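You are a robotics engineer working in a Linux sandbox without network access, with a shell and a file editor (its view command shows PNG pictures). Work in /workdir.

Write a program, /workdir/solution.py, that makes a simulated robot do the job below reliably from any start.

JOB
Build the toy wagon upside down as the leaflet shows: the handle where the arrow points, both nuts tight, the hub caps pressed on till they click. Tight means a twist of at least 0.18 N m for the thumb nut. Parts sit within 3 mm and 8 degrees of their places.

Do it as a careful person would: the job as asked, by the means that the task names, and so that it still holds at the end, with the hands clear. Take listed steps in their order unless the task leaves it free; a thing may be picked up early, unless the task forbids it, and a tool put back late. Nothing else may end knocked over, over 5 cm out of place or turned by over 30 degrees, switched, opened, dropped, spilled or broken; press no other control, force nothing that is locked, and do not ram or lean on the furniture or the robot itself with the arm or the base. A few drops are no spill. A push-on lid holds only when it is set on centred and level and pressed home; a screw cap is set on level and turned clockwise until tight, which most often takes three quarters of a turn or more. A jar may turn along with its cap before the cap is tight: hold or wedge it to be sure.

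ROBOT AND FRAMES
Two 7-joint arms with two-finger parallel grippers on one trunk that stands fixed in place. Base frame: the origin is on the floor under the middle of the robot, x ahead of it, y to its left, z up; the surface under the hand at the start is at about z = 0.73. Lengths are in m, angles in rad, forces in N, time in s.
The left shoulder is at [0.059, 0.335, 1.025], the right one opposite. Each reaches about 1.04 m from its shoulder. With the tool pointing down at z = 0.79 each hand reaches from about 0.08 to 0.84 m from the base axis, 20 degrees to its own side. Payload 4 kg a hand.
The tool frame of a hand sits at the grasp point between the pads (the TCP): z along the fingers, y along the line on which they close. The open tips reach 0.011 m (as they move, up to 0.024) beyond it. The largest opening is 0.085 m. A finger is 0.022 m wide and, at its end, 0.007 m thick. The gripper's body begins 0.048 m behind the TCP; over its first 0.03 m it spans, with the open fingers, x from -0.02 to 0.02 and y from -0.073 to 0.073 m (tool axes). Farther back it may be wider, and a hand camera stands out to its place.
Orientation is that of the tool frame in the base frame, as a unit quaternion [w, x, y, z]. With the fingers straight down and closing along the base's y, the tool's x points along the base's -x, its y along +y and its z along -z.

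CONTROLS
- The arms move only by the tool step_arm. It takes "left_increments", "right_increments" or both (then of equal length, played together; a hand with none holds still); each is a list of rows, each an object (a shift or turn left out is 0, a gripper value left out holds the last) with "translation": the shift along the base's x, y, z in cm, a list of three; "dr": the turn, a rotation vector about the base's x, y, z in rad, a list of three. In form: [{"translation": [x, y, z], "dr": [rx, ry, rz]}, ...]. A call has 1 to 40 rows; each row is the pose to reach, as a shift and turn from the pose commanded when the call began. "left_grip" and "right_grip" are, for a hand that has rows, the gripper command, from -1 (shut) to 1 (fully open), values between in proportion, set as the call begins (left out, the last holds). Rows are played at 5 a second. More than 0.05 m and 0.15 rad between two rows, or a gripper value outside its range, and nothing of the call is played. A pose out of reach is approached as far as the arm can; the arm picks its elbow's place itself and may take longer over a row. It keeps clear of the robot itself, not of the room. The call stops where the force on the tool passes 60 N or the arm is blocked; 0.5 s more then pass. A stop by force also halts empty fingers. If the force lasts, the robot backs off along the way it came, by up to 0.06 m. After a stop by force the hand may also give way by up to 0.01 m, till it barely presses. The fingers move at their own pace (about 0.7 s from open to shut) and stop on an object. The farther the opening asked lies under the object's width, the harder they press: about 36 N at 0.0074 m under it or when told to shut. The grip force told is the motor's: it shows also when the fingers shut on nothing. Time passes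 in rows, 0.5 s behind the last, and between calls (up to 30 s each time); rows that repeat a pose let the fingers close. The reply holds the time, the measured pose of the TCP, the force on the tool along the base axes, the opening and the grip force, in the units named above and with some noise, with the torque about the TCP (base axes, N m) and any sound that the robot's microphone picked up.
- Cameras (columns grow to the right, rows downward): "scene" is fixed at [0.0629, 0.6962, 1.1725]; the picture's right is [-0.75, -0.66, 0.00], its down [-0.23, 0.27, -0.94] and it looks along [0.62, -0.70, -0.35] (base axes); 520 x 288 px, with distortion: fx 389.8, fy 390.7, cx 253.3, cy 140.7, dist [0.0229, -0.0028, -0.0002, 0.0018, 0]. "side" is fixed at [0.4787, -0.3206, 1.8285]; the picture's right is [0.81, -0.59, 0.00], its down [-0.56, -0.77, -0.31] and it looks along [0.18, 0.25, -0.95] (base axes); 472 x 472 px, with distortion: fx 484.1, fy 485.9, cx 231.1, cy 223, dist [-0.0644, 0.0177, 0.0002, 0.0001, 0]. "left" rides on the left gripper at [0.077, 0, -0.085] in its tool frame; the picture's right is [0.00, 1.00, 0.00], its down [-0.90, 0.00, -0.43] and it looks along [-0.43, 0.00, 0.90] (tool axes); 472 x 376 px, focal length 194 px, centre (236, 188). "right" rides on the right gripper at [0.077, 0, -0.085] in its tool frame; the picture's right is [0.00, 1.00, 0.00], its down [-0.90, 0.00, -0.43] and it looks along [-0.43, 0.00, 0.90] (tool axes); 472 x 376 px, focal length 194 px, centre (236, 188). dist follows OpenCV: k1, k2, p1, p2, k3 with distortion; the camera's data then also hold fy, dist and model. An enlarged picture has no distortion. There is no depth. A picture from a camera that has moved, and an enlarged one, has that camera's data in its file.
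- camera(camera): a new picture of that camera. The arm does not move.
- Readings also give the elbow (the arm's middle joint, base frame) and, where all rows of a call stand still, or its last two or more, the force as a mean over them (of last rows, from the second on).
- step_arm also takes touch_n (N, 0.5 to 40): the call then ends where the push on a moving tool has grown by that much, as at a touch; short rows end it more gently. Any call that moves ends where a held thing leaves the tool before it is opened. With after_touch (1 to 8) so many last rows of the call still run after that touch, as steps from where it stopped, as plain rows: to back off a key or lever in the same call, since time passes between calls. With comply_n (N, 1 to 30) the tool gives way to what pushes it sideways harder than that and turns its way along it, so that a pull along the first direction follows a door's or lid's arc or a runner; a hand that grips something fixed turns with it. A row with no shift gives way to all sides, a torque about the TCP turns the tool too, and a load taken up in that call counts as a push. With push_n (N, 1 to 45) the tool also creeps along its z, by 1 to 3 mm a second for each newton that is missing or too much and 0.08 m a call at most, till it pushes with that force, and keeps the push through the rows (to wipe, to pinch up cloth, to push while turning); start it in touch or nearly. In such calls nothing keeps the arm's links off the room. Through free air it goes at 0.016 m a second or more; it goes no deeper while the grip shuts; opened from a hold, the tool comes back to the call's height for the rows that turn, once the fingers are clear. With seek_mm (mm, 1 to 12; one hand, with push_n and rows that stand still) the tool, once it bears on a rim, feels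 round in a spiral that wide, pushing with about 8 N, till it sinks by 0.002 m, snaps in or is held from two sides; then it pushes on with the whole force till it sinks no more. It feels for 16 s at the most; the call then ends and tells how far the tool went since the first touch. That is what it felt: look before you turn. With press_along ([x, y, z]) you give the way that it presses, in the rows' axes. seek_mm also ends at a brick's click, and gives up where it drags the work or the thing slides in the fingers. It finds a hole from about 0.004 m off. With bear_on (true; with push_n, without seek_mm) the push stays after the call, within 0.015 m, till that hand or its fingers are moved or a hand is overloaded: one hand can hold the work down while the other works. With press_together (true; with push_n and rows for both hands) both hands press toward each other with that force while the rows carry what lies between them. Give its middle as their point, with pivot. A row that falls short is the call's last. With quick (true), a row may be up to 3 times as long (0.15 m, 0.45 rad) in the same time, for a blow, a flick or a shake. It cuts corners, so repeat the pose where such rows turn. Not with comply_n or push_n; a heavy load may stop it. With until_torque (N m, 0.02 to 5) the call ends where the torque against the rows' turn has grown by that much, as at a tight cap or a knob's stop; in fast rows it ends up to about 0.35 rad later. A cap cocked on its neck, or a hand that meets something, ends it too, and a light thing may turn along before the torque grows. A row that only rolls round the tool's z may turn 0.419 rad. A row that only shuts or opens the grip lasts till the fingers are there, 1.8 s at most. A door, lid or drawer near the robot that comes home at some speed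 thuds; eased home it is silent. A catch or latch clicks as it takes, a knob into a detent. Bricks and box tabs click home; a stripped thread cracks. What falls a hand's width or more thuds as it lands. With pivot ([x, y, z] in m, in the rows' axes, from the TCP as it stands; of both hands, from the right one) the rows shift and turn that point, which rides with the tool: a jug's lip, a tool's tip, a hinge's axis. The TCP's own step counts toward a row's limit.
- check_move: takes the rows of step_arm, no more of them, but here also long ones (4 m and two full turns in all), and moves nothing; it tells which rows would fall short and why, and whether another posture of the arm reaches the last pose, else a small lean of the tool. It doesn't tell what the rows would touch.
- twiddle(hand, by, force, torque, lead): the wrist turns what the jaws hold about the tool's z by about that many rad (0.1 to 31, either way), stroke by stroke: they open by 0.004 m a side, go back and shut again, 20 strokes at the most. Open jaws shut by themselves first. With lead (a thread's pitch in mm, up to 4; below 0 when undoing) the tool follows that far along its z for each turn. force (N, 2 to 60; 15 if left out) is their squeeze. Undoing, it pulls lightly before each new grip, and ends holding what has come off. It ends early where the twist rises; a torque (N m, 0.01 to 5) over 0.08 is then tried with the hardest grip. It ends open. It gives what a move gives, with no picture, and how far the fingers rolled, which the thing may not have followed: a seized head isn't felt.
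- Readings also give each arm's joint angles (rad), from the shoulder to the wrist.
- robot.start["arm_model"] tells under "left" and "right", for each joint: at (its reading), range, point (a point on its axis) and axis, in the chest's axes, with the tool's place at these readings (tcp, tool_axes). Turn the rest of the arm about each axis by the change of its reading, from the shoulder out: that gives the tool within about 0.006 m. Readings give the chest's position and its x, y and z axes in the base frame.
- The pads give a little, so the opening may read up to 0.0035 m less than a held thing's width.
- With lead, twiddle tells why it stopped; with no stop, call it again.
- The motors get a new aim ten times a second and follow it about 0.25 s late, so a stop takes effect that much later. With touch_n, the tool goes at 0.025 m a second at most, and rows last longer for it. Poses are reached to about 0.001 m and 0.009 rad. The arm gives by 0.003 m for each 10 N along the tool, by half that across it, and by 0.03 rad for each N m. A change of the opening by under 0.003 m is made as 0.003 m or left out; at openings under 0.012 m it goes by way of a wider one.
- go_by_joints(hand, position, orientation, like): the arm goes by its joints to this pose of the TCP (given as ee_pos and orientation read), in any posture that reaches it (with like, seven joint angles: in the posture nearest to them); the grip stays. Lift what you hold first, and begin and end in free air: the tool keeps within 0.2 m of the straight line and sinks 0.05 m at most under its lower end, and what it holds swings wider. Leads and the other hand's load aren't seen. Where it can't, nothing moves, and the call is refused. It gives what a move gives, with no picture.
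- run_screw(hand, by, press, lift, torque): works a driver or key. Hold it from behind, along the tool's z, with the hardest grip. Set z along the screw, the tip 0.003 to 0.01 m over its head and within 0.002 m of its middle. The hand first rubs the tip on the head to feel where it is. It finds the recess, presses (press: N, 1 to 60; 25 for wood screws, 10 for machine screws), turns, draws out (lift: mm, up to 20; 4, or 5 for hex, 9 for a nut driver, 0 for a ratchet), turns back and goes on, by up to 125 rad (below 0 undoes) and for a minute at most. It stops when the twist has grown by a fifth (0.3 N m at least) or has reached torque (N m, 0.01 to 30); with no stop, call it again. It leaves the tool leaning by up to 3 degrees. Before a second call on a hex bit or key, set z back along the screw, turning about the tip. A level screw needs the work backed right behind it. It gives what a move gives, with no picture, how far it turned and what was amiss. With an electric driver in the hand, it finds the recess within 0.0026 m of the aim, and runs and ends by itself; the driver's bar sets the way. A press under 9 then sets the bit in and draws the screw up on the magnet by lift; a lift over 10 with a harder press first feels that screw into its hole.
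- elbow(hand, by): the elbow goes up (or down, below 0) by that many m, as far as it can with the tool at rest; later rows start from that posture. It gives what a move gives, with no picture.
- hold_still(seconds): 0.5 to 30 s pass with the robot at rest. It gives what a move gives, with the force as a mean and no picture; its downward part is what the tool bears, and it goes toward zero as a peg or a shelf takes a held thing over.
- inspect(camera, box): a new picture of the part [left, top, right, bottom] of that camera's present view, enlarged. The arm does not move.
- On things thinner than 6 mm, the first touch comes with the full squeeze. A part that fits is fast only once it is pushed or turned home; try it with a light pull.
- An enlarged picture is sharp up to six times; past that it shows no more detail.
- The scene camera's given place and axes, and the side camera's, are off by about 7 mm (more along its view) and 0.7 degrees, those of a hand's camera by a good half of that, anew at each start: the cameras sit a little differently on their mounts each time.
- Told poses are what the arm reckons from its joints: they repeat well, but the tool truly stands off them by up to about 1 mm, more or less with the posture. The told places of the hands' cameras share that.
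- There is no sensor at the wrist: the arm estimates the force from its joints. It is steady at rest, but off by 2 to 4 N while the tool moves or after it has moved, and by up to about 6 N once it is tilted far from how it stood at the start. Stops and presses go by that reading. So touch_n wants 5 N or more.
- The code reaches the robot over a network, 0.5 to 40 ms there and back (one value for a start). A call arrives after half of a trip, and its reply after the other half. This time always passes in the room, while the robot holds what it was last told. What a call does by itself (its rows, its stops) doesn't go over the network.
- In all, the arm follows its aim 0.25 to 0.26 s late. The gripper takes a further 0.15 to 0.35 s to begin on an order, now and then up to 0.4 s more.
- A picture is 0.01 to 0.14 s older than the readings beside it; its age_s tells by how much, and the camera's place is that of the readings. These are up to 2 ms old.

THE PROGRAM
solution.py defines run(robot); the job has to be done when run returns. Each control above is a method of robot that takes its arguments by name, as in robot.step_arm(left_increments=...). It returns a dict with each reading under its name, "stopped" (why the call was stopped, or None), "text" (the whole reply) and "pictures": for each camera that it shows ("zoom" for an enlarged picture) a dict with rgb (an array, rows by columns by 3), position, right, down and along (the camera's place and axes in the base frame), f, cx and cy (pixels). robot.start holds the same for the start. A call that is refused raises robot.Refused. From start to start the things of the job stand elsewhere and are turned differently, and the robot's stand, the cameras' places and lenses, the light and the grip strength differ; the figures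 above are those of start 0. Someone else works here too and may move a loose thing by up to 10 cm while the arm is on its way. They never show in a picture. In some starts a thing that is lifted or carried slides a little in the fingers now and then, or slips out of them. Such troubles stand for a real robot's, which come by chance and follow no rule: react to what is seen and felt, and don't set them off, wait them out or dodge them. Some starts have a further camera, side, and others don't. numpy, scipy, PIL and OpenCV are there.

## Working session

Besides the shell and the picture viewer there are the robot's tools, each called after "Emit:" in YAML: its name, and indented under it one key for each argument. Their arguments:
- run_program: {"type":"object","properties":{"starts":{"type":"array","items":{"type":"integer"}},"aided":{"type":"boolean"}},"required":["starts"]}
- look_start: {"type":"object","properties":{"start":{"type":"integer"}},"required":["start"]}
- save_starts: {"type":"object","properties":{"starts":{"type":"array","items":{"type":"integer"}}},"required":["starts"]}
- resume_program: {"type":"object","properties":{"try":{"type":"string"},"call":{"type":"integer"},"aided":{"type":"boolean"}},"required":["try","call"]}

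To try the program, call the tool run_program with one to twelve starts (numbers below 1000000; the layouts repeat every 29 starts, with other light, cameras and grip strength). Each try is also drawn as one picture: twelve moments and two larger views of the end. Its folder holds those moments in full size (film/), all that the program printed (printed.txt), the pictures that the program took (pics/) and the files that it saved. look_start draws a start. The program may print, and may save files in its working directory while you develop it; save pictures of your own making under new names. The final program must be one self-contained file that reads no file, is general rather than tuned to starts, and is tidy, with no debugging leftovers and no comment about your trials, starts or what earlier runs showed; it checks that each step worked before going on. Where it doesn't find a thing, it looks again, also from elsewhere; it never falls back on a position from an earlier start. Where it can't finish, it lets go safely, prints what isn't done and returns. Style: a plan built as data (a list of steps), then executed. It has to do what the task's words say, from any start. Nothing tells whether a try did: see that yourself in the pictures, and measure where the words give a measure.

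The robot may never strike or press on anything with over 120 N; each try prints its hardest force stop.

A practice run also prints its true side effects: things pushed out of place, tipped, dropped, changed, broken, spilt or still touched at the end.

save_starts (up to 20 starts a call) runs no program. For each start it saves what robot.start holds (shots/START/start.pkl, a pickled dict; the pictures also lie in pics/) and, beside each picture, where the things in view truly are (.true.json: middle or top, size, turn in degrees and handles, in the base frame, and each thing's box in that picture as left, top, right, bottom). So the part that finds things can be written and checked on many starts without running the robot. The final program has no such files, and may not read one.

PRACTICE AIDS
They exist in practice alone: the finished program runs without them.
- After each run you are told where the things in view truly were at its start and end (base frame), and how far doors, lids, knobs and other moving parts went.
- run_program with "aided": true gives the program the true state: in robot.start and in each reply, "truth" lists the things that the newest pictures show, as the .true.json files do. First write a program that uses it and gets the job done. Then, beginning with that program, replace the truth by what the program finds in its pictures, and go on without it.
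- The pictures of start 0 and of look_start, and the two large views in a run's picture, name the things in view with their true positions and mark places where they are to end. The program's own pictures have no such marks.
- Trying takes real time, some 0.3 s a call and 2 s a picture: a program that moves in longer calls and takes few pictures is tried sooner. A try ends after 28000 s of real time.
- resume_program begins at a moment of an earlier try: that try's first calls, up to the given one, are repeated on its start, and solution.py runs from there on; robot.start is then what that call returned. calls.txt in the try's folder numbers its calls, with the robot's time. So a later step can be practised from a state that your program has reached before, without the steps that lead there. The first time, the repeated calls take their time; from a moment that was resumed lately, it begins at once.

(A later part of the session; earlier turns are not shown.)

```bash
cd /workdir && cat dev/60_survey.py
```

```text
# ---------------------------------------------------------------- finding things

# How a kind of thing shows from above: its colour, the length and width of that patch, and how many there are.
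Look = namedtuple('Look', 'kind colour length width stock')
# A patch of a thing's colour: how full it is, whose camera saw it, where the ray through it meets the table,
# and the direction of its length.
Seed = namedtuple('Seed', 'strength arm spot yaw')

BED_LOOK = Look(BED, 'arrow', 70 * MM, 28 * MM, 1)
LOOKS = [Look(WHEEL, 'black', 62 * MM, 62 * MM, 4), Look(HANDLE, 'wood', 156 * MM, 25 * MM, 1),
         Look(BEAM, 'wood', 132 * MM, 27 * MM, 2), Look(CAP, 'red', 22 * MM, 22 * MM, 4),
         Look(RACK, 'warm', 120 * MM, 52 * MM, 2), Look(STAND, 'warm', 90 * MM, 39 * MM, 1),
         Look(NUT, 'warm', 27 * MM, 27 * MM, 2), Look(WASHER, 'ring', 22 * MM, 22 * MM, 2)]
LOOKOUTS = [vec(0.1, -0.13, 0), vec(0.15, 0.1, 0), vec(-0.07, 0.08, 0)]   # from where the left hand parks
SLOPES = (-0.6, -0.45, -0.3, -0.15, 0.15, 0.3, 0.45, 0.6)   # of a long part with one end on something
SURE_FIT = 0.77


def rings(rgb, radius):
    """For each pixel, how much it looks like the middle of a ring: an even face, unlike its hole and its surroundings."""
    def around(share):
        return np.stack([cv2.warpAffine(rgb, np.column_stack([np.eye(2), share * radius * way]), rgb.shape[1::-1])
                         for way in circle(1.0, 0.0, None, count=12).points[:, :2]])

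    face = around(0.6).mean(axis=0)
    hole, uneven, outside = (np.linalg.norm(around(share) - face, axis=-1) for share in (0.2, 0.6, 1.35))
    rim = np.tanh(np.minimum(outside[:6], outside[6:]) / 20).mean(axis=0)
    return 2 * rim * np.tanh(hole.mean(axis=0) / 50) / (1 + uneven.mean(axis=0) / 15)


def overview(arm):
    """A wide picture of the table, and masks of the colours in it."""
    left = 56 + 35 * arm.side
    view = arm.look(box=[left, 0, left + 360, 287])
    pixels = np.stack(np.meshgrid(*map(np.arange, view.size)), axis=-1)
    x, y, _ = np.moveaxis(view.on_level(pixels, TABLE), -1, 0)
    table = (x > TABLE_EDGE - 0.02) & (np.abs(y) < TABLE_SIDE)
    table &= ~view.covered([box.grown(2 * MM).moved(arm.pose) for box in finger_boxes(arm.opening)])
    balance = 150 / np.median(view.rgb[table], axis=0)
    arm.gain = arm.gain * balance
    view.rgb *= balance
    rgb = cv2.GaussianBlur(view.rgb, (0, 0), 0.6)
    hue, saturation, value = cv2.split(cv2.cvtColor(rgb, cv2.COLOR_RGB2HSV))
    vivid = (saturation > 0.28) & (saturation * value > 20)
    warm, green = vivid & (hue > 14) & (hue < 68), vivid & (hue > 90) & (hue < 180)
    deck = cv2.morphologyEx(green.astype(np.uint8), cv2.MORPH_CLOSE, np.ones((35, 35), np.uint8)) > 0
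    masks = {'arrow': deck & ~vivid & (value > 130), 'black': (saturation < 0.4) & (value < 62), 'wood': warm & (value > 150),
             'red': vivid & ((hue < 14) | (hue > 335)), 'warm': warm,
             'ring': rings(rgb, WASHER.drum[0] * view.f / (view.camera.p[2] - TABLE)) * ~cv2.dilate(green.astype(np.uint8), None).astype(bool)}
    return view, {colour: mask * table for colour, mask in masks.items()}


def seeds(arm, view, mask, look):
    """The patches in a mask that fill the outline of a kind of thing, and not the band round it."""
    scale = view.f / (view.camera.p[2] - TABLE - 0.015)
    reach = int((0.55 * look.length + 0.012) * scale)
    u, v = np.mgrid[-reach:reach + 1, -reach:reach + 1][::-1] / scale
    ways = [level(angle)[:2] for angle in np.arange(36 if look.length > look.width else 1) * np.pi / 36]
    scores = []
    for c, s in ways:
        box = np.maximum(np.abs(u * c + v * s) - look.length / 2, np.abs(v * c - u * s) - look.width / 2)
        out = box if len(ways) > 1 else np.hypot(u, v) - look.width / 2
        inside, band = out < 0, (out > 0) & (out < 9 * MM)
        kernel = inside / inside.sum() - band / band.sum()
        scores.append(mask if look.colour == 'ring' else
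                      cv2.filter2D(mask.astype(np.float32), -1, kernel, borderType=cv2.BORDER_CONSTANT))
    best, apart = cv2.GaussianBlur(np.max(scores, axis=0), (0, 0), 1), int(look.width * scale) | 1
    found = []
    for row, column in np.argwhere((best > 0.2) & (best == cv2.dilate(best, np.ones((apart, apart), np.uint8)))):
        way = ways[np.argmax([score[row, column] for score in scores])]
        spot, along = view.on_level(vec(column, row) + [(0, 0), way], TABLE)
        found.append(Seed(best[row, column] - 0.5 * norm((spot - view.camera.p)[:2]), arm, spot, bearing(along - spot)))
    return found


def on_ray(seed, height):
    """Where a thing at a height would be to show as a seed."""
    eye = (seed.arm.pose * HAND_CAMERA).p
    return seed.spot + (eye - seed.spot) * (height - seed.spot[2]) / (eye[2] - seed.spot[2])


def likely_poses(seed, kind, tilt, floor=TABLE, slope=0.0):
    """Groups of like poses in which a thing would show as a seed."""
    if kind.drum is None:
        drift = np.tan(slope) * (on_ray(seed, 1) - on_ray(seed, 0))
        fans = [bearing(level(seed.yaw + end) + drift) + np.arange(-3, 4) * 0.04 for end in (0, np.pi)]
    else:
        fans = [[0.0]] if abs(np.sin(tilt)) < 0.1 else np.arange(36).reshape(6, 6) * np.pi / 18
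    spot = on_ray(seed, kind.resting(seed.spot, tilt, 0, floor, slope).at(kind.middle)[2])
    return [[kind.resting(spot, tilt, yaw, floor, slope) for yaw in fan] for fan in fans]


def lies(cell, seed, kind):
    """How a thing can lie at a seed, on the table or on what else is there: its tilts, each with its floor."""
    things = cell.wagon() + cell.things
    shelves = [box for thing in things if kind in HOLDS and thing.kind in (BED, RACK, STAND) for box in thing.boxes
               if box.high[2] <= DECK and box.distance(on_ray(seed, TABLE + box.high[2])) < MM]
    top = TABLE + max((box.high[2] for box in shelves), default=0)
    bottom = TABLE + max((box.high[2] for box in shelves if box.low[2] == 0), default=0)   # past rails and ridges
    if kind is WASHER and not any(box.distance(on_ray(seed, top)) < kind.radius and box.corners()[:, 2].max() > top + MM
                                  for thing in things for box in thing.boxes):
        return [(0.0, top)]   # there is nothing for it to lean on
    return [(tilt, top if abs(np.sin(tilt)) < 0.1 else bottom) for tilt in kind.tilts]


def identify(cell, seed, kind):
    """Looks closely at a seed; returns the thing of that kind if it is there, however it lies, or None."""
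    def shape(eye):
        return ragged(kind.edges(eye), (0.3 * MM + 0.006 * kind.radius) * (kind is not BED))

    def unusual(fit):
        return abs(angle_between(fit.pose.z, Z) - kind.tilts[0]) > 0.1

    def rating(fit):
        return fit.merit - 16 * unusual(fit)

    def best_of(groups):
        priors = [slide_to_edges(view, shape, group, 7 * MM + 0.08 * max(np.ptp(points, axis=0))) for group in groups]
        fit = max((fit_shape([view], shape, prior, lying_spread(kind, prior), 0) for prior in priors), key=rating)
        return max(fit, fit_shape([view], shape, fit.pose, lying_spread(kind, fit.pose), 10 * MM), key=rating)

    ways = lies(cell, seed, kind)
    groups = [group for way in ways for group in likely_poses(seed, kind, *way)]
    points = np.concatenate([outline_points(kind.edges, pose) for group in groups for pose in group[::6]])
    margin = (10 + 12 * (kind in (BEAM, HANDLE))) * MM
    view = cell.picture(seed.arm, points, margin, [] if kind is BED else cell.neighbours(Thing(kind, groups[0][0])))
    fit = best_of(groups)
    others = [fit_shape([view], shape, fit.pose, own_spread(kind, LEANING, fit.pose.R), 0)] * (kind in HOLDS and len(groups) > 1)
    if kind in (BEAM, HANDLE) and fit.support < 0.95 and seed.strength > 0.3:
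        others.append(best_of([group for tilt, slope in product(kind.tilts, SLOPES)
                               for group in likely_poses(seed, kind, tilt, slope=slope)]))
    fit = max((other for other in others if other.support > max(fit.support + 0.1, 0.85)), key=rating, default=fit)
    thing = Thing(kind, fit.pose, seed)
    doubt = 0.05 * unusual(fit) + 0.2 * sum(miss.kind is kind and norm(miss.middle - thing.middle) < 0.015 for miss in cell.misses)
    shown = fit.count / sum(edge.facing.sum() for edge in shape(fit.pose.local(view.camera.p)))
    return thing if fit.support > SURE_FIT + doubt and shown > 0.35 else None


def find_leaflet(sights):
    """The leaflet stands behind the parts, its foot a long, straight, white edge; returns a list of it, or none."""
    poses = [upright(vec(x, y, TABLE), yaw) for x, y, yaw in
             product(np.arange(0.8, 1.12, 0.004), np.arange(-0.24, 0.25, 0.02), np.arange(-0.4, 0.41, 0.02))]
    foot = np.stack([np.linspace(vec(side, -0.2, 0), vec(side, 0.2, 0), 30) for side in (5 * MM, -5 * MM)])
    points, steps = np.stack([pose.at(foot) for pose in poses], axis=1), []
    for view, _ in sights.values():
        paper, table = view.sample('light', view.project(points))
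        steps.append(np.tanh((paper - table) / 30) * (paper > 160) * (table > 90) * view.shows(points[0]))
    scores = np.max(steps, axis=0).mean(axis=1)
    return [Thing(LEAFLET, poses[scores.argmax()])] if scores.max() > 0.85 else []


def locate_bed(cell, sights):
    """Finds the bed's arrow with each camera, and notes by how much the two disagree; tells whether it did."""
    seen = {}
    for arm, (view, masks) in sights.items():
        for seed in sorted(seeds(arm, view, masks['arrow'], BED_LOOK), key=lambda seed: -seed.strength)[:2]:
            bed = identify(cell, seed, BED)
            if bed:
                seen[arm] = bed.pose
                break
    if seen:
        cell.bed = flat(upright(np.mean([pose.p - arm.bias for arm, pose in seen.items()], axis=0),
                                bearing(sum(pose.x for pose in seen.values()))))
    for arm, pose in seen.items():
        arm.bias = pose.p - cell.bed.p
    return bool(seen)


def missing(cell, look):
    return look.stock - sum(thing.kind is look.kind for thing in cell.wagon() + cell.things)


def locate_things(cell, sights, look, known):
    """Adds the things of one kind to the cell; those that show just as before need no closer look."""
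    explained = [box.grown(3 * MM) for thing in cell.wagon() + cell.things for box in thing.boxes
                 if thing.kind is not BED and {thing.kind, look.kind} not in ({STAND, WASHER}, {RACK, WHEEL})]
    patches = [seed for arm, (view, masks) in sights.items()
               for seed in seeds(arm, view, masks[look.colour] * ~view.covered(explained), look)]
    cell.things += [thing for thing in known if thing.kind is look.kind and thing.seed and any(
        thing.seed.arm is seed.arm and norm(thing.seed.spot - seed.spot) < 3 * MM
        and abs(np.sin(thing.seed.yaw - seed.yaw)) < 0.1 for seed in patches)]
    for seed in sorted(patches, key=lambda seed: -seed.strength)[:3 * look.stock + 2]:
        eye = sights[seed.arm][0].camera.p
        taken = [box for thing in cell.things if thing.kind is look.kind for box in thing.boxes]
        if missing(cell, look) > 0 and not any(box.grown(3 * MM).hides(eye, seed.spot) for box in taken):
            cell.things += filter(None, [identify(cell, seed, look.kind)])
    if look.kind not in HOLDS:   # a fixture stays where it is, also when it no longer shows well
        cell.things += [thing for thing in known if thing.kind is look.kind and not any(
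            other.kind is look.kind and norm(other.middle - thing.middle) < 0.04 for other in cell.things)][:missing(cell, look)]


def lookouts(cell):
    """Brings both hands to one lookout after the other, the first being where they park."""
    for arm in cell.arms:
        cell.park(arm)
    yield
    for shift in LOOKOUTS:
        for arm in cell.arms:
            arm.move(arm.park.shifted(shift * (1, arm.side, 1)))
        yield


def survey(cell):
    """Finds the bed and the things on the table from the parked hands, and from other places while one is missing."""
    looks = LOOKS if all(arm.calibrated for arm in cell.arms) else []
    known, bed_found = cell.things, False
    for count, _ in enumerate(lookouts(cell)):
        sights = {arm: overview(arm) for arm in cell.arms}
        if count == 0:
            cell.things = [thing for thing in known if thing.kind is LEAFLET]
        if not any(thing.kind is LEAFLET for thing in cell.things):
            cell.things += find_leaflet(sights)
        bed_found = bed_found or locate_bed(cell, sights)
        for look in looks:
            if missing(cell, look) > 0:
                locate_things(cell, sights, look, [] if count else known)
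        if bed_found and cell.things and not any(missing(cell, look) > 0 for look in looks):
            break
    for arm in cell.arms:
        cell.park(arm)
    if not bed_found:
        raise Trouble("the bed's arrow is not in sight")
```

```bash
cd /workdir && cat dev/70_planner.py dev/90_run.py
```

```text
# ---------------------------------------------------------------- choosing grasps

# The tool's pose in a part's frame, the part's width there, how little that hold is liked, whether the part
# can be fitted in it or only carried, and how far the fingers then sink along its z, to bear on what is there.
Hold = namedtuple('Hold', 'tool width cost fits sink')
# An arm takes a thing (posed as it is to be held) in a hold and brings it to a target pose.
Transfer = namedtuple('Transfer', 'score arm thing pose hold target')


def pinch(spot, lean, width, cost=0.0, heading=0.0, deeper=0.0, sink=0.0):
    """A hold that puts the lowest end of the fingers at a spot (mm)."""
    R = tool_axes(heading, lean)
    toe = vec(-PAD * np.clip(lean / 0.5, -1, 1), 0, tip_depth(width * MM) - deeper * MM)
    sunk = (PAD - abs(toe[0])) * abs(np.sin(lean))
    return Hold(Pose(vec(*spot) * MM + sunk * Z - R @ toe, R), width * MM, cost, True, sink * MM)


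def carrying(holds, frame=Pose()):
    """The same holds for carrying only, if they are given in a frame that the part has when it lies some other way."""
    return [hold._replace(tool=frame * hold.tool, fits=False) for hold in holds]


BOLT_HOLDS = [pinch((0, 0, 50), lean, 6, 0.3 * lean, k * np.pi / 6) for lean in (0.0, 0.4, 0.75) for k in range(12)]
# Holds that leave the hand room both before and after a quarter turn of a part that has fallen over.
TURNING = {
    BEAM: [pinch((0, y * side, 31.5), lean, 38, 2, side * np.pi / 2, sink=2)   # by the two ribs
           for lean, y in ((1.05, -1), (-0.5, 8.3)) for side in (1, -1)],
    WHEEL: [pinch((0, 0, -7.5), lean, 58, 1, deeper=1) for lean in (0.8, 1.05, -0.5)],
    CAP: [pinch((x, 0, 1), lean, 22, 1) for lean, x in ((1.05, -1.3), (-0.5, 9.3))],
}
HOLDS = {
    BEAM: [pinch((x, 0, 7), lean, 24, abs(lean - 0.74) + abs(x) / 60)
           for lean in (0.74, 0.45, 0.95, 0.0) for x in (0, -22, 22)]
          + carrying(TURNING[BEAM])
          + carrying([pinch((x * np.cos(heading), 0, 5), lean, 30, 1, heading)
                      for lean, x in ((0, 0), (0.3, -30), (0.7, -36)) for heading in (0, np.pi)],
                     Pose(mm(0, -12, 15), turn(-np.pi / 2 * X))),
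    HANDLE: [pinch((42, 0, 1.2), lean, 24, abs(lean - 0.4)) for lean in (0.4, 0.65, 0.0)]
            + carrying([pinch((x, 0, 1.2), lean, 24, 0.2, heading)
                        for x in (80, 110) for lean in (0.0, 0.74) for heading in (0, np.pi)])
            + carrying([pinch((150, y * side, 1), lean, 11.5, 0.5, side * np.pi / 2) for side in (1, -1)
                        for lean, y in ((0.15, -29), (0.3, -31.5), (0.45, -33), (0.6, -30.5), (0.75, -26.5),
                                        (0.3, 23), (0.5, 22), (0.75, 25))]),
    WASHER: [pinch((0, 0, -2.4), lean, 22.6, abs(lean - 0.6)) for lean in (0.6, 0.74, 0.45, 0.9, 0.25)]
            + [pinch((0, 0, 1.4), lean, 22.6, 2 + lean, sink=2.4) for lean in (0.0, 0.45, 0.6, 0.74)],
    NUT: [pinch((0, 0, 4.5), 0.0, 27.6)] + carrying([pinch((0, 0, 2), lean, 27.6) for lean in (0.5, 0.8)]),
    WHEEL: [pinch((0, 0, -11), -np.pi / 2, 58, deeper=10)]
           + carrying(TURNING[WHEEL] + [pinch((0, 0, -7.5), lean, 58, 0.5) for lean in (-1.1, 0.0, 0.4)]),
    CAP: [pinch((0, 0, 2), 0.78, 22), pinch((0, 0, 2), 0.5, 22, 0.3)]
         + carrying(TURNING[CAP] + [pinch((0, 0, 1.5), 0.0, 22)])
         + carrying(TURNING[CAP] + [pinch((0, 0, 3), lean, 22) for lean in (0.0, 0.6)], Pose(mm(0, 0, 18), turn(np.pi * Y)))
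         + carrying([pinch((0, 0, 2), lean, width, 1, k * np.pi / 2)
                     for lean in (0.0, 0.5) for k, width in enumerate((22, 18, 22, 18))], Pose(mm(-11, 0, 9), turn(np.pi / 2 * Y))),
}
CLEAR = 6 * MM        # how far each finger stands off a part before it is gripped
LEAD_IN = 13 * MM     # how far before its bolt or axle a part is lined up


def twins(kind, pose, flips=True):
    """All poses in which a part of this kind looks the same."""
    count = 36 if kind.drum is not None else 2 if kind is BEAM else 1
    sides = [pose] + [pose.nudged(vec(0, 0, 0, np.pi, 0, 0))] * (flips and kind is WHEEL)
    return [side.nudged(vec(0, 0, 0, 0, 0, 2 * np.pi * k / count)) for side in sides for k in range(count)]


def best_pose(arm, hold, poses, cloud, ways):
    """Of some poses of a part, the one that suits the arm best, with its score; the hand must also
    have room with the part shifted by each of ways."""
    rated = []
    for pose in poses:
        tool = pose * hold.tool
        ease = arm.ease(tool)
        if ease > 0:
            across = max(0, -arm.side * tool.p[1] - 0.06)
            rated.append((ease - abs(tool.y[2]) - 0.1 * abs(arm.wrist_joints(tool)[2]) - 4 * across, pose, tool))
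    best = (-np.inf, None)
    for score, pose, tool in sorted(rated, key=lambda entry: -entry[0]):
        if score + 1 <= best[0]:
            break
        tools = [tool.shifted(way) for way in ways]
        gap = min([clearance(t, hold.width + 2 * CLEAR, cloud) for t in tools] + [clearance(tool, hold.width, cloud)])
        if gap > 1.2 * MM and all(arm.ease(t) > 0 for t in tools):
            best = max(best, (score + min(gap / (8 * MM), 1), pose), key=lambda entry: entry[0])
    return best


UPWARD = [h * Z for h in (0.0, 0.02, 0.045)]


def takes(cell, thing, arm, hold, cloud=None):
    """The best way for an arm to take a thing in a hold: its score, and the thing's pose for it."""
    return best_pose(arm, hold, twins(thing.kind, thing.pose), cell.cloud(thing) if cloud is None else cloud, UPWARD)


def fittings(cell, step):
    """The ways in which a step's part can be brought to its place: score, arm, hold and the part's pose."""
    slot = cell.bed * step.slot
    poses = twins(step.kind, slot.shifted(step.drop * slot.z), flips=False)
    ways = [t * (step.travel + LEAD_IN - step.drop) * slot.z for t in (0, 0.5, 1)]
    found = []
    for arm, hold in product(cell.arms, HOLDS[step.kind]):
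        if hold.fits and step.side in (None, arm.name):
            score, pose = best_pose(arm, hold, poses, cell.cloud(), ways)
            if pose is not None:
                found.append((score - hold.cost, arm, hold, pose.shifted(-step.drop * slot.z)))
    return found


def direct_transfer(cell, thing, ways):
    """The best transfer of a thing by one of these ways, or None."""
    transfers = []
    for score, arm, hold, target in ways:
        taking, pose = takes(cell, thing, arm, hold)
        if pose is not None:
            transfers.append(Transfer(score + taking - 10 * norm(thing.middle - target.p), arm, thing, pose, hold, target))
    return max(transfers, key=lambda transfer: transfer.score, default=None)


def allows(kind, hold, tilt):
    """Whether the table leaves a hand room for a hold on a part that lies at a tilt."""
    tools = [twin * hold.tool for twin in twins(kind, kind.resting(vec(0, 0), tilt, 0))]
    return any(tool.z[2] < -0.35 and clearance(tool, hold.width + 2 * CLEAR, np.zeros((0, 3))) > MM for tool in tools)


SPOTS = [vec(x, side * y) for x in np.arange(0.53, 0.8, 0.03) for y in np.arange(0.14, 0.48, 0.03) for side in (1, -1)]


def staging_transfer(cell, thing, tilt, next_holds, keep_out):
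    """A transfer that lays a thing at a tilt on a free spot nearby, where it can be taken in one of next_holds."""
    kind, cloud = thing.kind, cell.cloud(thing)
    grasps = [(arm, hold, *takes(cell, thing, arm, hold, cloud))
              for hold in HOLDS[kind] if allows(kind, hold, tilt) for arm in cell.arms]
    grasps = sorted([grasp for grasp in grasps if grasp[3] is not None], key=lambda g: g[1].cost - g[2])[:4]
    spots = sorted(SPOTS, key=lambda spot: norm(spot - thing.middle[:2])) if grasps else []
    yaws = np.arange(12 if tilt or kind.drum is None else 1) * np.pi / 6
    for (room, least), spot, yaw in product(((35 * MM, 1.7), (20 * MM, 1.3), (12 * MM, 0.3)), spots, yaws):
        there = Thing(kind, kind.resting(spot, tilt, yaw))
        if there.cloud[:, 0].min() < TABLE_EDGE + 0.02 or gap_to(there, cloud, room) < room or intrudes(there, keep_out):
            continue
        for arm, hold, _, pose in grasps:
            score, target = best_pose(arm, hold, twins(kind, there.pose), cloud, UPWARD)
            if score > least and any(takes(cell, there, *then, cloud)[0] > least for then in next_holds):
                return Transfer(score, arm, thing, pose, hold, target)
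    return None


def better_place(cell, parts, ways, keep_out):
    """A transfer after which one of some parts can be taken in one of these ways or, failing that, be turned over."""
    kind = parts[0].kind
    aims = [(kind.tilts[0], [(arm, hold) for _, arm, hold, _ in ways])]
    if kind in TURNING:
        aims.append((kind.tilts[1], list(product(cell.arms, TURNING[kind]))))
    return next(filter(None, (staging_transfer(cell, part, *aim, keep_out) for aim in aims for part in parts)), None)


def intrudes(thing, boxes):
    return any(box.distance(thing.cloud).min() < 0 for box in boxes)


# ---------------------------------------------------------------- the job

ATTEMPTS = 7


def clear_way(cell):
    """Moves aside what lies where the bed has to go."""
    sweep = [BED.boxes[0].grown(12 * MM).moved(pose) for _, way in tows(cell.bed) for pose in way]
    room = sweep + wagon_room(WORKPLACE)

    def aside(thing):
        holds = [(arm, hold) for arm, hold in product(cell.arms, HOLDS[thing.kind])
                 if arm.side * thing.middle[1] >= 0 and hold.fits and (hold.sink or hold.cost < 0.1)]
        return staging_transfer(cell, thing, 0, holds, room)

    for _ in range(8):
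        in_way = [thing for thing in cell.things if thing.kind in (WASHER, NUT, CAP) and intrudes(thing, room)
                  or thing.kind in (BEAM, HANDLE) and intrudes(thing, sweep)]
        transfer = next(filter(None, map(aside, in_way)), None)
        if transfer is None:
            return
        carry_out(cell, transfer)
        survey(cell)


def prepare(cell):
    """Gets the cameras and the bed ready for the first part."""
    for arm in cell.arms:
        if not arm.calibrated:
            calibrate(cell, arm)
            survey(cell)
    for _ in range(4):
        if cell.fitted or bed_in_reach(cell.bed):
            return
        clear_way(cell)
        slide_bed(cell, tows(cell.bed)[0][0])
        survey(cell)


def recover(cell):
    """Puts back what is held, frees the fingers and parks both arms."""
    for arm in cell.arms:
        if arm.load:
            with suppress(Trouble):
                tool = arm.source * arm.load.pose.inverse()
                cell.travel(arm, tool.shifted(25 * MM * Z))
                arm.creep(tool, touch=6)
        arm.load = None
        with suppress(Trouble):
            if not arm.is_at(arm.park):
                if arm.opening > 2 * MM and arm.reading('gripper_force') > 10:
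                    arm.grip(min(arm.opening + 2 * CLEAR, OPEN))
                arm.play([arm.pose.shifted(k * 0.015 * Z) for k in (1, 2, 3)])
    for arm in cell.arms:
        try:
            cell.park(arm)
        except Trouble:
            with suppress(Trouble):
                arm.play(arm.path(arm.pose, Pose(arm.park.p, arm.pose.R), 0.04))
                arm.straighten()


def review(cell, step):
    """Brings the list of fitted parts in line with what shows of a step's part; returns its pose there, or None."""
    pose = examine(cell, step)
    if (pose is None) == (step in cell.fitted):
        cell.fitted = [other for other in cell.fitted if other != step] + [step] * (pose is not None)
        cell.fast.discard(step)
        survey(cell)
    return pose


def accomplish(cell, step):
    """Does a step and checks it, trying again after any trouble; returns what is amiss in the end, or None."""
    fault = 'it does not sit as it should'
    for attempt in range(ATTEMPTS + 1):
        try:
            if attempt or cell.bed is None:
                survey(cell)
            prepare(cell)
            pose = review(cell, step) if attempt else None
            if is_home(cell, step, pose):
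                return None
            if attempt < ATTEMPTS:
                fit_part(cell, step) if pose is None else mend(cell, step, pose)
        except Trouble as trouble:
            fault = str(trouble)
            recover(cell)
    return fault


def confirmed(cell, step):
    """Whether a step is seen to hold at the end; a beam and its washer are hidden by then, under their nut."""
    with suppress(Trouble):
        return step in cell.fitted and (step.kind in (BEAM, WASHER) or is_home(cell, step, examine(cell, step)))
    return False


def run(robot):
    cell = Cell(robot)
    for step in PLAN:
        fault = accomplish(cell, step)
        if fault:
            print(f'Trouble with the {step}: {fault}.')
        if step not in cell.fitted:
            break
    undone = [str(step) for step in PLAN if not confirmed(cell, step)]
    print(f"Not done: {', '.join(undone)}." if undone else 'The wagon is built.')
```

```bash
cd /workdir && cat dev/80_skills.py
```

```text
# ---------------------------------------------------------------- handling parts

# How far a held part may be off, along and about the tool's axes: as gripped, and if it has slid.
GRIPPED = vec(1.5 * MM, 0.7 * MM, 1.5 * MM, 0.006, 0.006, 0.006)
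SLID = vec(6 * MM, 0.7 * MM, 6 * MM, 0.02, 0.2, 0.02)
HOVER = 45 * MM
ASIDE = sorted((0.03 * vec(*steps) for steps in product(range(-4, 5), range(-4, 5), range(3))), key=norm)


def sight(cell, arm, thing, spread, reach=4 * MM):
    """Fits a thing from the nearest place that shows it well, without turning the hand."""
    points, boxes, here = outline_points(thing.kind.edges, thing.pose), cell.neighbours(thing), arm.pose
    cloud = np.concatenate([cell.cloud(), cell.other(arm).cloud])
    best = (cell.in_sight(arm, here, points, boxes) + 0.1, None)
    for shift in ASIDE:
        if best[0] > 1 - 3 * norm(shift):
            break
        tool = here.shifted(shift)
        score = cell.in_sight(arm, tool, points, boxes) - 3 * norm(shift)
        if score > best[0] and arm.ease(tool) > 0 and cell.room(arm, tool, cloud) > 12 * MM:
            best = (score, tool)
    if best[1] is not None:
        cell.travel(arm, best[1])
    return fit_shape([cell.picture(arm, points, reach + 2 * MM, boxes)], thing.kind.edges, thing.pose, spread, reach)


def trusted(fit, kind):
    if fit.support < GOOD_FIT:
        raise Trouble(f'the {kind.name} is not where it was seen')
    return fit.pose


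def close_look(cell, transfer):
    """Where the thing to be taken truly lies; if it lies otherwise than it seemed from afar, that is noted."""
    arm, thing, kind = transfer.arm, transfer.thing, transfer.thing.kind
    fit = sight(cell, arm, Thing(kind, transfer.pose), lying_spread(kind, transfer.pose), 8 * MM)
    cell.things = [other for other in cell.things if other is not thing]
    found = fit.support < 0.8 and thing.seed and identify(cell, Seed(1, arm, thing.middle, thing.pose.yaw), kind)
    if found and (fit.support < GOOD_FIT or max(twin.z @ fit.pose.z for twin in twins(kind, found.pose)) < 0.99):
        cell.things.append(Thing(kind, found.pose, thing.seed))
        raise Trouble(f'the {kind.name} lies otherwise than it seemed')
    cell.misses += [thing] * (fit.support < GOOD_FIT)
    return trusted(fit, kind)


def grasp(cell, transfer):
    """Shuts the fingers on a thing in the planned hold; returns its pose once they have centred it."""
    arm, kind, hold = transfer.arm, transfer.thing.kind, transfer.hold
    arm.grip(min(hold.width + 2 * CLEAR + 8 * MM * (kind is WHEEL), OPEN))
    cell.travel(arm, (transfer.pose * hold.tool).shifted(HOVER * Z))
    pose = close_look(cell, transfer)
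    tool = pose * hold.tool
    if norm(arm.pose.p - tool.p - HOVER * Z) > 0.015:
        cell.travel(arm, tool.shifted(HOVER * Z))
    if arm.creep(tool.shifted((HOVER - 5 * MM) * Z), tool.shifted(4 * MM * Z)) or arm.creep(tool.shifted(-hold.sink * pose.z)):
        raise Trouble(f'the fingers met something on the way to the {kind.name}')
    arm.grip(0)
    if abs(arm.opening - hold.width + 1.5 * MM) > 4 * MM:
        raise Trouble(f'the fingers did not close on the {kind.name}')
    return pose.shifted((arm.pose.p - tool.p) @ arm.pose.y * arm.pose.y)


def pick(cell, transfer):
    arm = transfer.arm
    arm.source = grasp(cell, transfer)
    arm.load = Thing(transfer.thing.kind, arm.pose.inverse() * arm.source)
    arm.move(arm.pose.shifted(20 * MM * Z), 0.05)


def check_load(cell, arm):
    """Looks how the part now sits in the fingers."""
    kind, tool = arm.load.kind, arm.pose
    pose, axes, arm.load = tool * arm.load.pose, arm.load.pose.R, None
    view = cell.picture(arm, outline_points(kind.edges, pose), 7 * MM)
    fit = None
    for spread, reach in ((GRIPPED, 2 * MM), (SLID, 7 * MM)):
        trial = fit_shape([view], kind.edges, pose, own_spread(kind, spread, axes), reach)
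        fit = trial if fit is None or trial.support > fit.support + 0.22 else fit
    arm.load = Thing(kind, tool.inverse() * (pose if fit.support < GOOD_FIT else fit.pose))
    if fit.support < GOOD_FIT:
        raise Trouble(f'the {kind.name} sits askew in the fingers')


def let_go(cell, arm, away=Z):
    """Opens the fingers a little and draws them clear."""
    arm.load = None
    arm.grip(min(arm.opening + 2 * CLEAR + 2 * MM, OPEN))
    arm.move(arm.pose.shifted(35 * MM * away), 0.06)


def set_down(cell, arm, target):
    """Puts the held part on the table."""
    cell.travel(arm, (target * arm.load.pose.inverse()).shifted(25 * MM * Z))
    with suppress(Trouble):
        check_load(cell, arm)
    tool = target * arm.load.pose.inverse()
    arm.creep(tool.shifted(20 * MM * Z), tool, touch=6)
    cell.things.append(Thing(arm.load.kind, target))
    let_go(cell, arm)


def carry_out(cell, transfer):
    pick(cell, transfer)
    set_down(cell, transfer.arm, transfer.target)
    cell.park(transfer.arm)


# ---------------------------------------------------------------- bringing the bed within reach

WORKPLACE = upright(vec(0.598, -0.015, TABLE))


def bed_in_reach(bed):
    return norm(bed.p - WORKPLACE.p) < 15 * MM and abs(bed.yaw) < 0.1


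def towed(bed, end):
    """The poses that the bed goes through when one bolt is drawn straight to its spot at the workplace."""
    bolt = BOLT_X[end] * X
    start, goal = bed.at(bolt), WORKPLACE.at(bolt)
    trail = -np.sign(bolt[0]) * 0.17 * X   # the point that follows the bolt like a trailer's axle
    poses = [bed]
    for spot in np.linspace(start, goal, int(norm(goal - start) / 0.01) + 2)[1:]:
        yaw = bearing((spot - poses[-1].at(bolt + trail)) * np.sign(bolt[0]))
        poses.append(upright(spot, yaw) * Pose(-bolt))
    return poses


def tows(bed):
    """The bolts to draw, one after the other, to bring the bed to the workplace, each with the bed's way."""
    found = []
    while not bed_in_reach(bed) and len(found) < 4:
        off = {end: norm(bed.at(x * X) - WORKPLACE.at(x * X)) for end, x in BOLT_X.items()}
        end = 'rear' if off['rear'] > 0.02 and bed.at(BOLT_X['rear'] * X)[0] > 0.54 else max(off, key=off.get)
        found.append((end, towed(bed, end)))
        bed = found[-1][1][-1]
    return found


def slide_bed(cell, end):
    """Draws the bed by one of its bolts to the workplace."""
    bolt, cloud = BOLT_X[end] * X, np.concatenate([thing.cloud for thing in cell.things])
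    options = []
    for arm, hold in product(cell.arms, BOLT_HOLDS):
        tools = [hold.tool.shifted(bed.at(bolt)) for bed in (cell.bed, WORKPLACE)]
        ease = min(arm.ease(tool.shifted(h * Z)) for tool in tools for h in (0, 0.07))
        if ease > 0 and min(clearance(tool, 0.03, cloud) for tool in arm.path(*tools, 0.02) + tools) > 10 * MM:
            options.append((ease - hold.cost - 0.2 * abs(arm.wrist_joints(tools[0])[2]), arm, hold))
    if not options:
        raise Trouble('no hand can take the bed by a bolt')
    _, arm, hold = max(options, key=lambda option: option[0])
    arm.grip(0.03)
    cell.travel(arm, hold.tool.shifted(cell.bed.at(bolt) + 0.06 * Z))
    cell.bed = flat(trusted(sight(cell, arm, Thing(BED, cell.bed), ON_TABLE), BED))
    arm.move(hold.tool.shifted(cell.bed.at(bolt) + 0.06 * Z))
    arm.move(hold.tool.shifted(cell.bed.at(bolt)), 0.06)
    arm.grip(0)
    arm.move(hold.tool.shifted(WORKPLACE.at(bolt)), 0.05)
    cell.bed = towed(cell.bed, end)[-1]
    let_go(cell, arm)
    cell.park(arm)


# ---------------------------------------------------------------- fitting parts

STAND_OFF = 8 * MM     # how far off the wagon a helping hand comes down
TIGHT = 0.3            # N m
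DRAG = 3 * MM          # how far the arm gives when a part rubs on its axle
GIVE = 0.8 * MM        # how far a hand's aim lies beyond what it presses sideways, for each newton
WHEEL_SAG = 0.4 * MM   # how far a wheel hangs below the middle of its axle
BEAM_EDGE = 12 * MM * X   # where the handle leaves its beam
SPINNING_HAND = np.concatenate([drum_cloud(0.077, -0.083, 0.024), drum_cloud(0.107, -0.3, -0.083)])
ON_WAGON = vec(3 * MM, 3 * MM, 0.7 * MM, 0.005, 0.005, 0.03)


def landmark(step):
    """The part of the wagon by which a step's part is lined up: its kind, its pose on the bed, and its spread."""
    if step.kind is WHEEL:
        return BEAM, Step(BEAM, step.end).slot, ON_WAGON
    if step.kind is CAP:
        return WHEEL, Step(WHEEL, step.end, step.side).slot, vec(2 * MM, 3 * MM, 2 * MM, 0.03, 0.03, 0.03)
    return BED, Pose(), ON_TABLE


def line_up(cell, arm, step, slot):
    """Brings the held part just before its bolt or axle, and returns where its slot is as this camera sees it."""
    def before(slot, lead=LEAD_IN):
        return slot.shifted((step.travel + lead) * slot.z) * arm.load.pose.inverse()

    cell.travel(arm, before(cell.bed * slot))
    kind, place, spread = landmark(step)
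    pose = trusted(sight(cell, arm, Thing(kind, cell.bed * place), own_spread(kind, spread)), kind)
    if kind is WHEEL:
        off = pose.p + WHEEL_SAG * Z - cell.bed.at(place.p)
        seen = (cell.bed * slot).shifted(off - off @ cell.bed.y * cell.bed.y)
    else:
        seen = pose * place.inverse() * slot
    if norm(arm.pose.p - before(seen).p) > 0.015:
        cell.travel(arm, before(seen))
    check_load(cell, arm)
    arm.creep(before(seen, 6 * MM))
    return seen


def push_on(cell, arm, step, slot, short):
    """Slides the held part along its bolt or axle till it is short of its place by so much."""
    slot = line_up(cell, arm, step, slot)
    tool, way = slot.shifted(short * slot.z) * arm.load.pose.inverse(), step.travel - short
    beyond = DRAG if step.side or step.kind is NUT else 0
    arm.creep(tool.shifted((way + 2 * MM) * slot.z), tool.shifted(-beyond * slot.z), touch=6, step=min(way / 3, 4 * MM))
    left = (arm.pose.p - tool.p) @ slot.z
    if left > min(0.6 * way, 6 * MM):
        arm.move(tool.shifted((way + LEAD_IN) * slot.z), 0.05)
        raise Trouble(f'the {step} stuck {left / MM:.0f} mm short')


def brace(cell, arm, tools, way, keep_off):
    """Brings an arm's shut fingers just before the wagon, to go on along a way, at the best of some poses."""
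    cloud = cell.cloud()

    def score(tool):
        before = tool.shifted(-STAND_OFF * way)
        ease = min(arm.ease(tool), arm.ease(before.shifted(0.04 * Z)))
        room = ease > 0 and min(clearance(before, 0, cloud) / (5 * MM), clearance(tool, 0, keep_off) / (25 * MM), 1)
        return ease + 2 * room if room > 0.3 else -1

    tool = max(tools, key=score)
    if score(tool) < 0:
        raise Trouble(f'the {arm.name} hand has no room to hold the wagon')
    arm.grip(0)
    cell.travel(arm, tool.shifted(-STAND_OFF * way))
    return tool


def hold_down(cell, arm, step):
    """Presses the bed onto the table, away from the nut that the other hand is to turn."""
    away = -np.sign(BOLT_X[step.end])
    tools = [cell.bed * pinch((away * x, arm.side * 42, DECK / MM), lean, 0, heading=heading - arm.side * np.pi / 2).tool
             for x in (30, 10, 96) for lean in (0.8, 0.6, 1.0) for heading in (0, 0.35, -0.35, 0.7, -0.7)]
    tool = brace(cell, arm, tools, -Z, cell.other(arm).pose.at(SPINNING_HAND))
    if not arm.creep(tool.shifted(-12 * MM * Z), touch=6, step=2 * MM):
        raise Trouble('the fingers did not meet the bed')
    arm.play([arm.pose] * 8, push_n=14, press_along=[0, 0, -1], bear_on=True)


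def back_up(cell, arm, end):
    """Stands an arm's shut fingers just beyond its own end of an axle."""
    cap = Step(CAP, end, arm.name)
    length = CAPPED_END + SNAP * (cap not in cell.fast) if cap in cell.fitted else AXLE_END
    spot = vec(BOLT_X[end], arm.side * (length + PAD + 1 * MM), DECK + AXLE_HEIGHT - 12 * MM) / MM
    tool = cell.bed * pinch(spot, 0.0, 0, heading=arm.side * np.pi / 2).tool
    arm.creep(brace(cell, arm, [tool], -arm.side * cell.bed.y, cell.other(arm).cloud))


def oppose(cell, arm, step):
    """Stands the other hand at the far end of a step's axle."""
    if arm.side * arm.pose.p[1] < 0.05:
        cell.travel(arm, arm.park)
    back_up(cell, cell.other(arm), step.end)


def stand_back(cell, arm):
    arm.move(arm.pose.shifted(12 * MM * arm.side * cell.bed.y), 0.05)


def tighten(cell, arm, step):
    """Screws down the nut between the fingers while the other hand keeps the bed from turning along."""
    helper, arm.load = cell.other(arm), None
    hold_down(cell, helper, step)
    for _ in range(5):
        stopped = cell.call('twiddle', hand=arm.name, by=25, torque=TIGHT, lead=PITCH / MM)['stopped']
        if stopped:
            break
    arm.move(arm.pose.shifted(0.04 * Z))
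    arm.play(arm.path(arm.pose, Pose(arm.park.p, arm.pose.R), 0.04))
    arm.straighten()
    helper.play([helper.pose.shifted(k * 0.015 * Z) for k in (1, 2, 3)])
    if 'torque asked' not in str(stopped):
        raise Trouble(f'the {step} did not come tight')
    cell.fast.add(step)


def squeeze(cell, step):
    """With a hand at each end of an axle, presses ever harder till its loose cap clicks."""
    (left, right), clicks = cell.arms, cell.clicks
    for force in (15, 22, 29, 36, 45):
        stopped = cell.call('step_arm', **left.rows([left.pose] * 7), **right.rows([right.pose] * 7), push_n=force,
                            press_together=True, pivot=list((left.pose.p - right.pose.p) / 2))['stopped']
        if stopped or cell.clicks > clicks:
            break
    apart = [t * (GIVE * force + 12 * MM) * cell.bed.y for t in np.linspace(0.1, 1, 10)]
    cell.call('step_arm', **left.rows([left.pose.shifted(d) for d in apart]),
              **right.rows([right.pose.shifted(-d) for d in apart]))
    if cell.clicks == clicks:
        raise Trouble(f'the {step} did not click')
    cell.fast.add(step)


def lay_on(cell, arm, step, slot):
    push_on(cell, arm, step, slot, step.drop)
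    cell.fitted.append(step)
    let_go(cell, arm)


def screw_on(cell, arm, step, slot):
    push_on(cell, arm, step, slot, THREAD)
    cell.fitted.append(step)
    tighten(cell, arm, step)


def slide_on(cell, arm, step, slot):
    oppose(cell, arm, step)
    lay_on(cell, arm, step, slot)
    stand_back(cell, cell.other(arm))


def press_on(cell, arm, step, slot):
    oppose(cell, arm, step)
    clicks = cell.clicks
    push_on(cell, arm, step, slot, SNAP + 1 * MM)
    cell.fitted.append(step)
    let_go(cell, arm, unit(Z + (cell.bed * slot).z))
    if cell.clicks > clicks:
        cell.fast.add(step)
        stand_back(cell, cell.other(arm))
    else:
        back_up(cell, arm, step.end)
        squeeze(cell, step)


SEATING = {BEAM: lay_on, HANDLE: lay_on, WASHER: lay_on, NUT: screw_on, WHEEL: slide_on, CAP: press_on}


def take_part(cell, step):
    """Takes the handiest part for a step, if need be by way of a better spot; returns the transfer."""
    for _ in range(4):
        ways = fittings(cell, step)
        parts = [thing for thing in cell.things if thing.kind is step.kind]
        if not ways or not parts:
            raise Trouble(f'no {step.kind.name} is in sight' if ways else f'no hand can reach the place of the {step}')
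        transfers = [t for t in (direct_transfer(cell, thing, ways) for thing in parts) if t]
        if transfers:
            transfer = max(transfers, key=lambda t: t.score)
            pick(cell, transfer)
            return transfer
        staging = better_place(cell, parts, ways, wagon_room(cell.bed))
        if staging is None:
            break
        carry_out(cell, staging)
        survey(cell)
    raise Trouble(f'no hand can take the {step.kind.name} the right way')


def fit_part(cell, step):
    transfer = take_part(cell, step)
    arm, slot = transfer.arm, cell.bed.inverse() * transfer.target
    for last_try in (False, False, True):
        try:
            return SEATING[step.kind](cell, arm, step, slot)
        except Trouble:
            if last_try or not arm.load:
                raise


def mend(cell, step, pose):
    """Finishes a step whose part is on its bolt or axle, but not home."""
    if step.kind is CAP:
        for arm in cell.arms:
            back_up(cell, arm, step.end)
        return squeeze(cell, step)
    cell.fitted.remove(step)
    transfer = direct_transfer(cell, Thing(step.kind, pose), fittings(cell, step))
    cell.fitted.append(step)
    if transfer is None:
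        raise Trouble(f'the {step} is not home, and no hand can take it')
    arm = transfer.arm
    if step.side:
        oppose(cell, arm, step)
    held = grasp(cell, transfer)
    if step.kind is NUT:
        return tighten(cell, arm, step)
    slot = max(twins(step.kind, transfer.target), key=lambda twin: np.trace(twin.R.T @ held.R))
    home = Pose(held.p - ((held.p - slot.p) @ slot.z + DRAG) * slot.z, slot.R)
    arm.creep(home * held.inverse() * arm.pose, touch=6, step=2 * MM)
    let_go(cell, arm)
    if step.side:
        stand_back(cell, cell.other(arm))


def examine(cell, step):
    """Looks for a step's part on the wagon, from several places if it ought to be there; returns its pose, or None."""
    kind, place, expected = step.kind, cell.bed * step.slot, step in cell.fitted
    priors = [place.shifted(out * place.z) for out in np.arange(0, min(step.travel, 0.03), 4 * MM)]
    if kind is HANDLE:   # until its nut is tight it droops over the beam's edge
        priors += [place.turned(droop * place.y, place.at(BEAM_EDGE)) for droop in (0.04, 0.08, 0.12)]
    points = np.concatenate([outline_points(kind.edges, prior) for prior in priors])
    spread = own_spread(kind, vec(0.7 * MM, 0.7 * MM, 3 * MM, 0.02, 0.02, 0.1))
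    for _ in lookouts(cell):
        views = []
        for arm in cell.arms:
            if step.side in (None, arm.name):
                views.append(cell.picture(arm, points, 5 * MM, cell.neighbours(Thing(kind, place))))
                views[-1].camera = views[-1].camera.shifted(-arm.bias)
        fit = max((fit_shape(views, kind.edges, prior, spread, 0) for prior in priors),
                  key=lambda fit: fit.support - 10 * norm(fit.pose.p - place.p))
        seen = fit.support > (0.66 if expected else 0.75)
        if seen or not expected:
            break
    for arm in cell.arms:
        cell.park(arm)
    return fit.pose if seen else None


def is_home(cell, step, pose):
    """Whether a part that shows at a pose on the wagon needs nothing more; its nut will bring a washer down."""
    if pose is None or step.kind in (NUT, CAP) and step not in cell.fast:
        return False
    place = cell.bed * step.slot
    turned = step.kind.drum is None and abs(wrap(pose.yaw - place.yaw)) > 0.1
    seat = BEAM_EDGE * (step.kind is HANDLE)
    return step.kind is WASHER or norm(pose.at(seat) - place.at(seat)) < 3 * MM and not turned


def wagon_room(bed):
    """The space that the finished wagon and the hands at its axles need."""
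    return [mm_box((-125, -125, -5), (125, 125, 100)).moved(bed), mm_box((0, -70, -5), (330, 70, 100)).moved(bed)]
```

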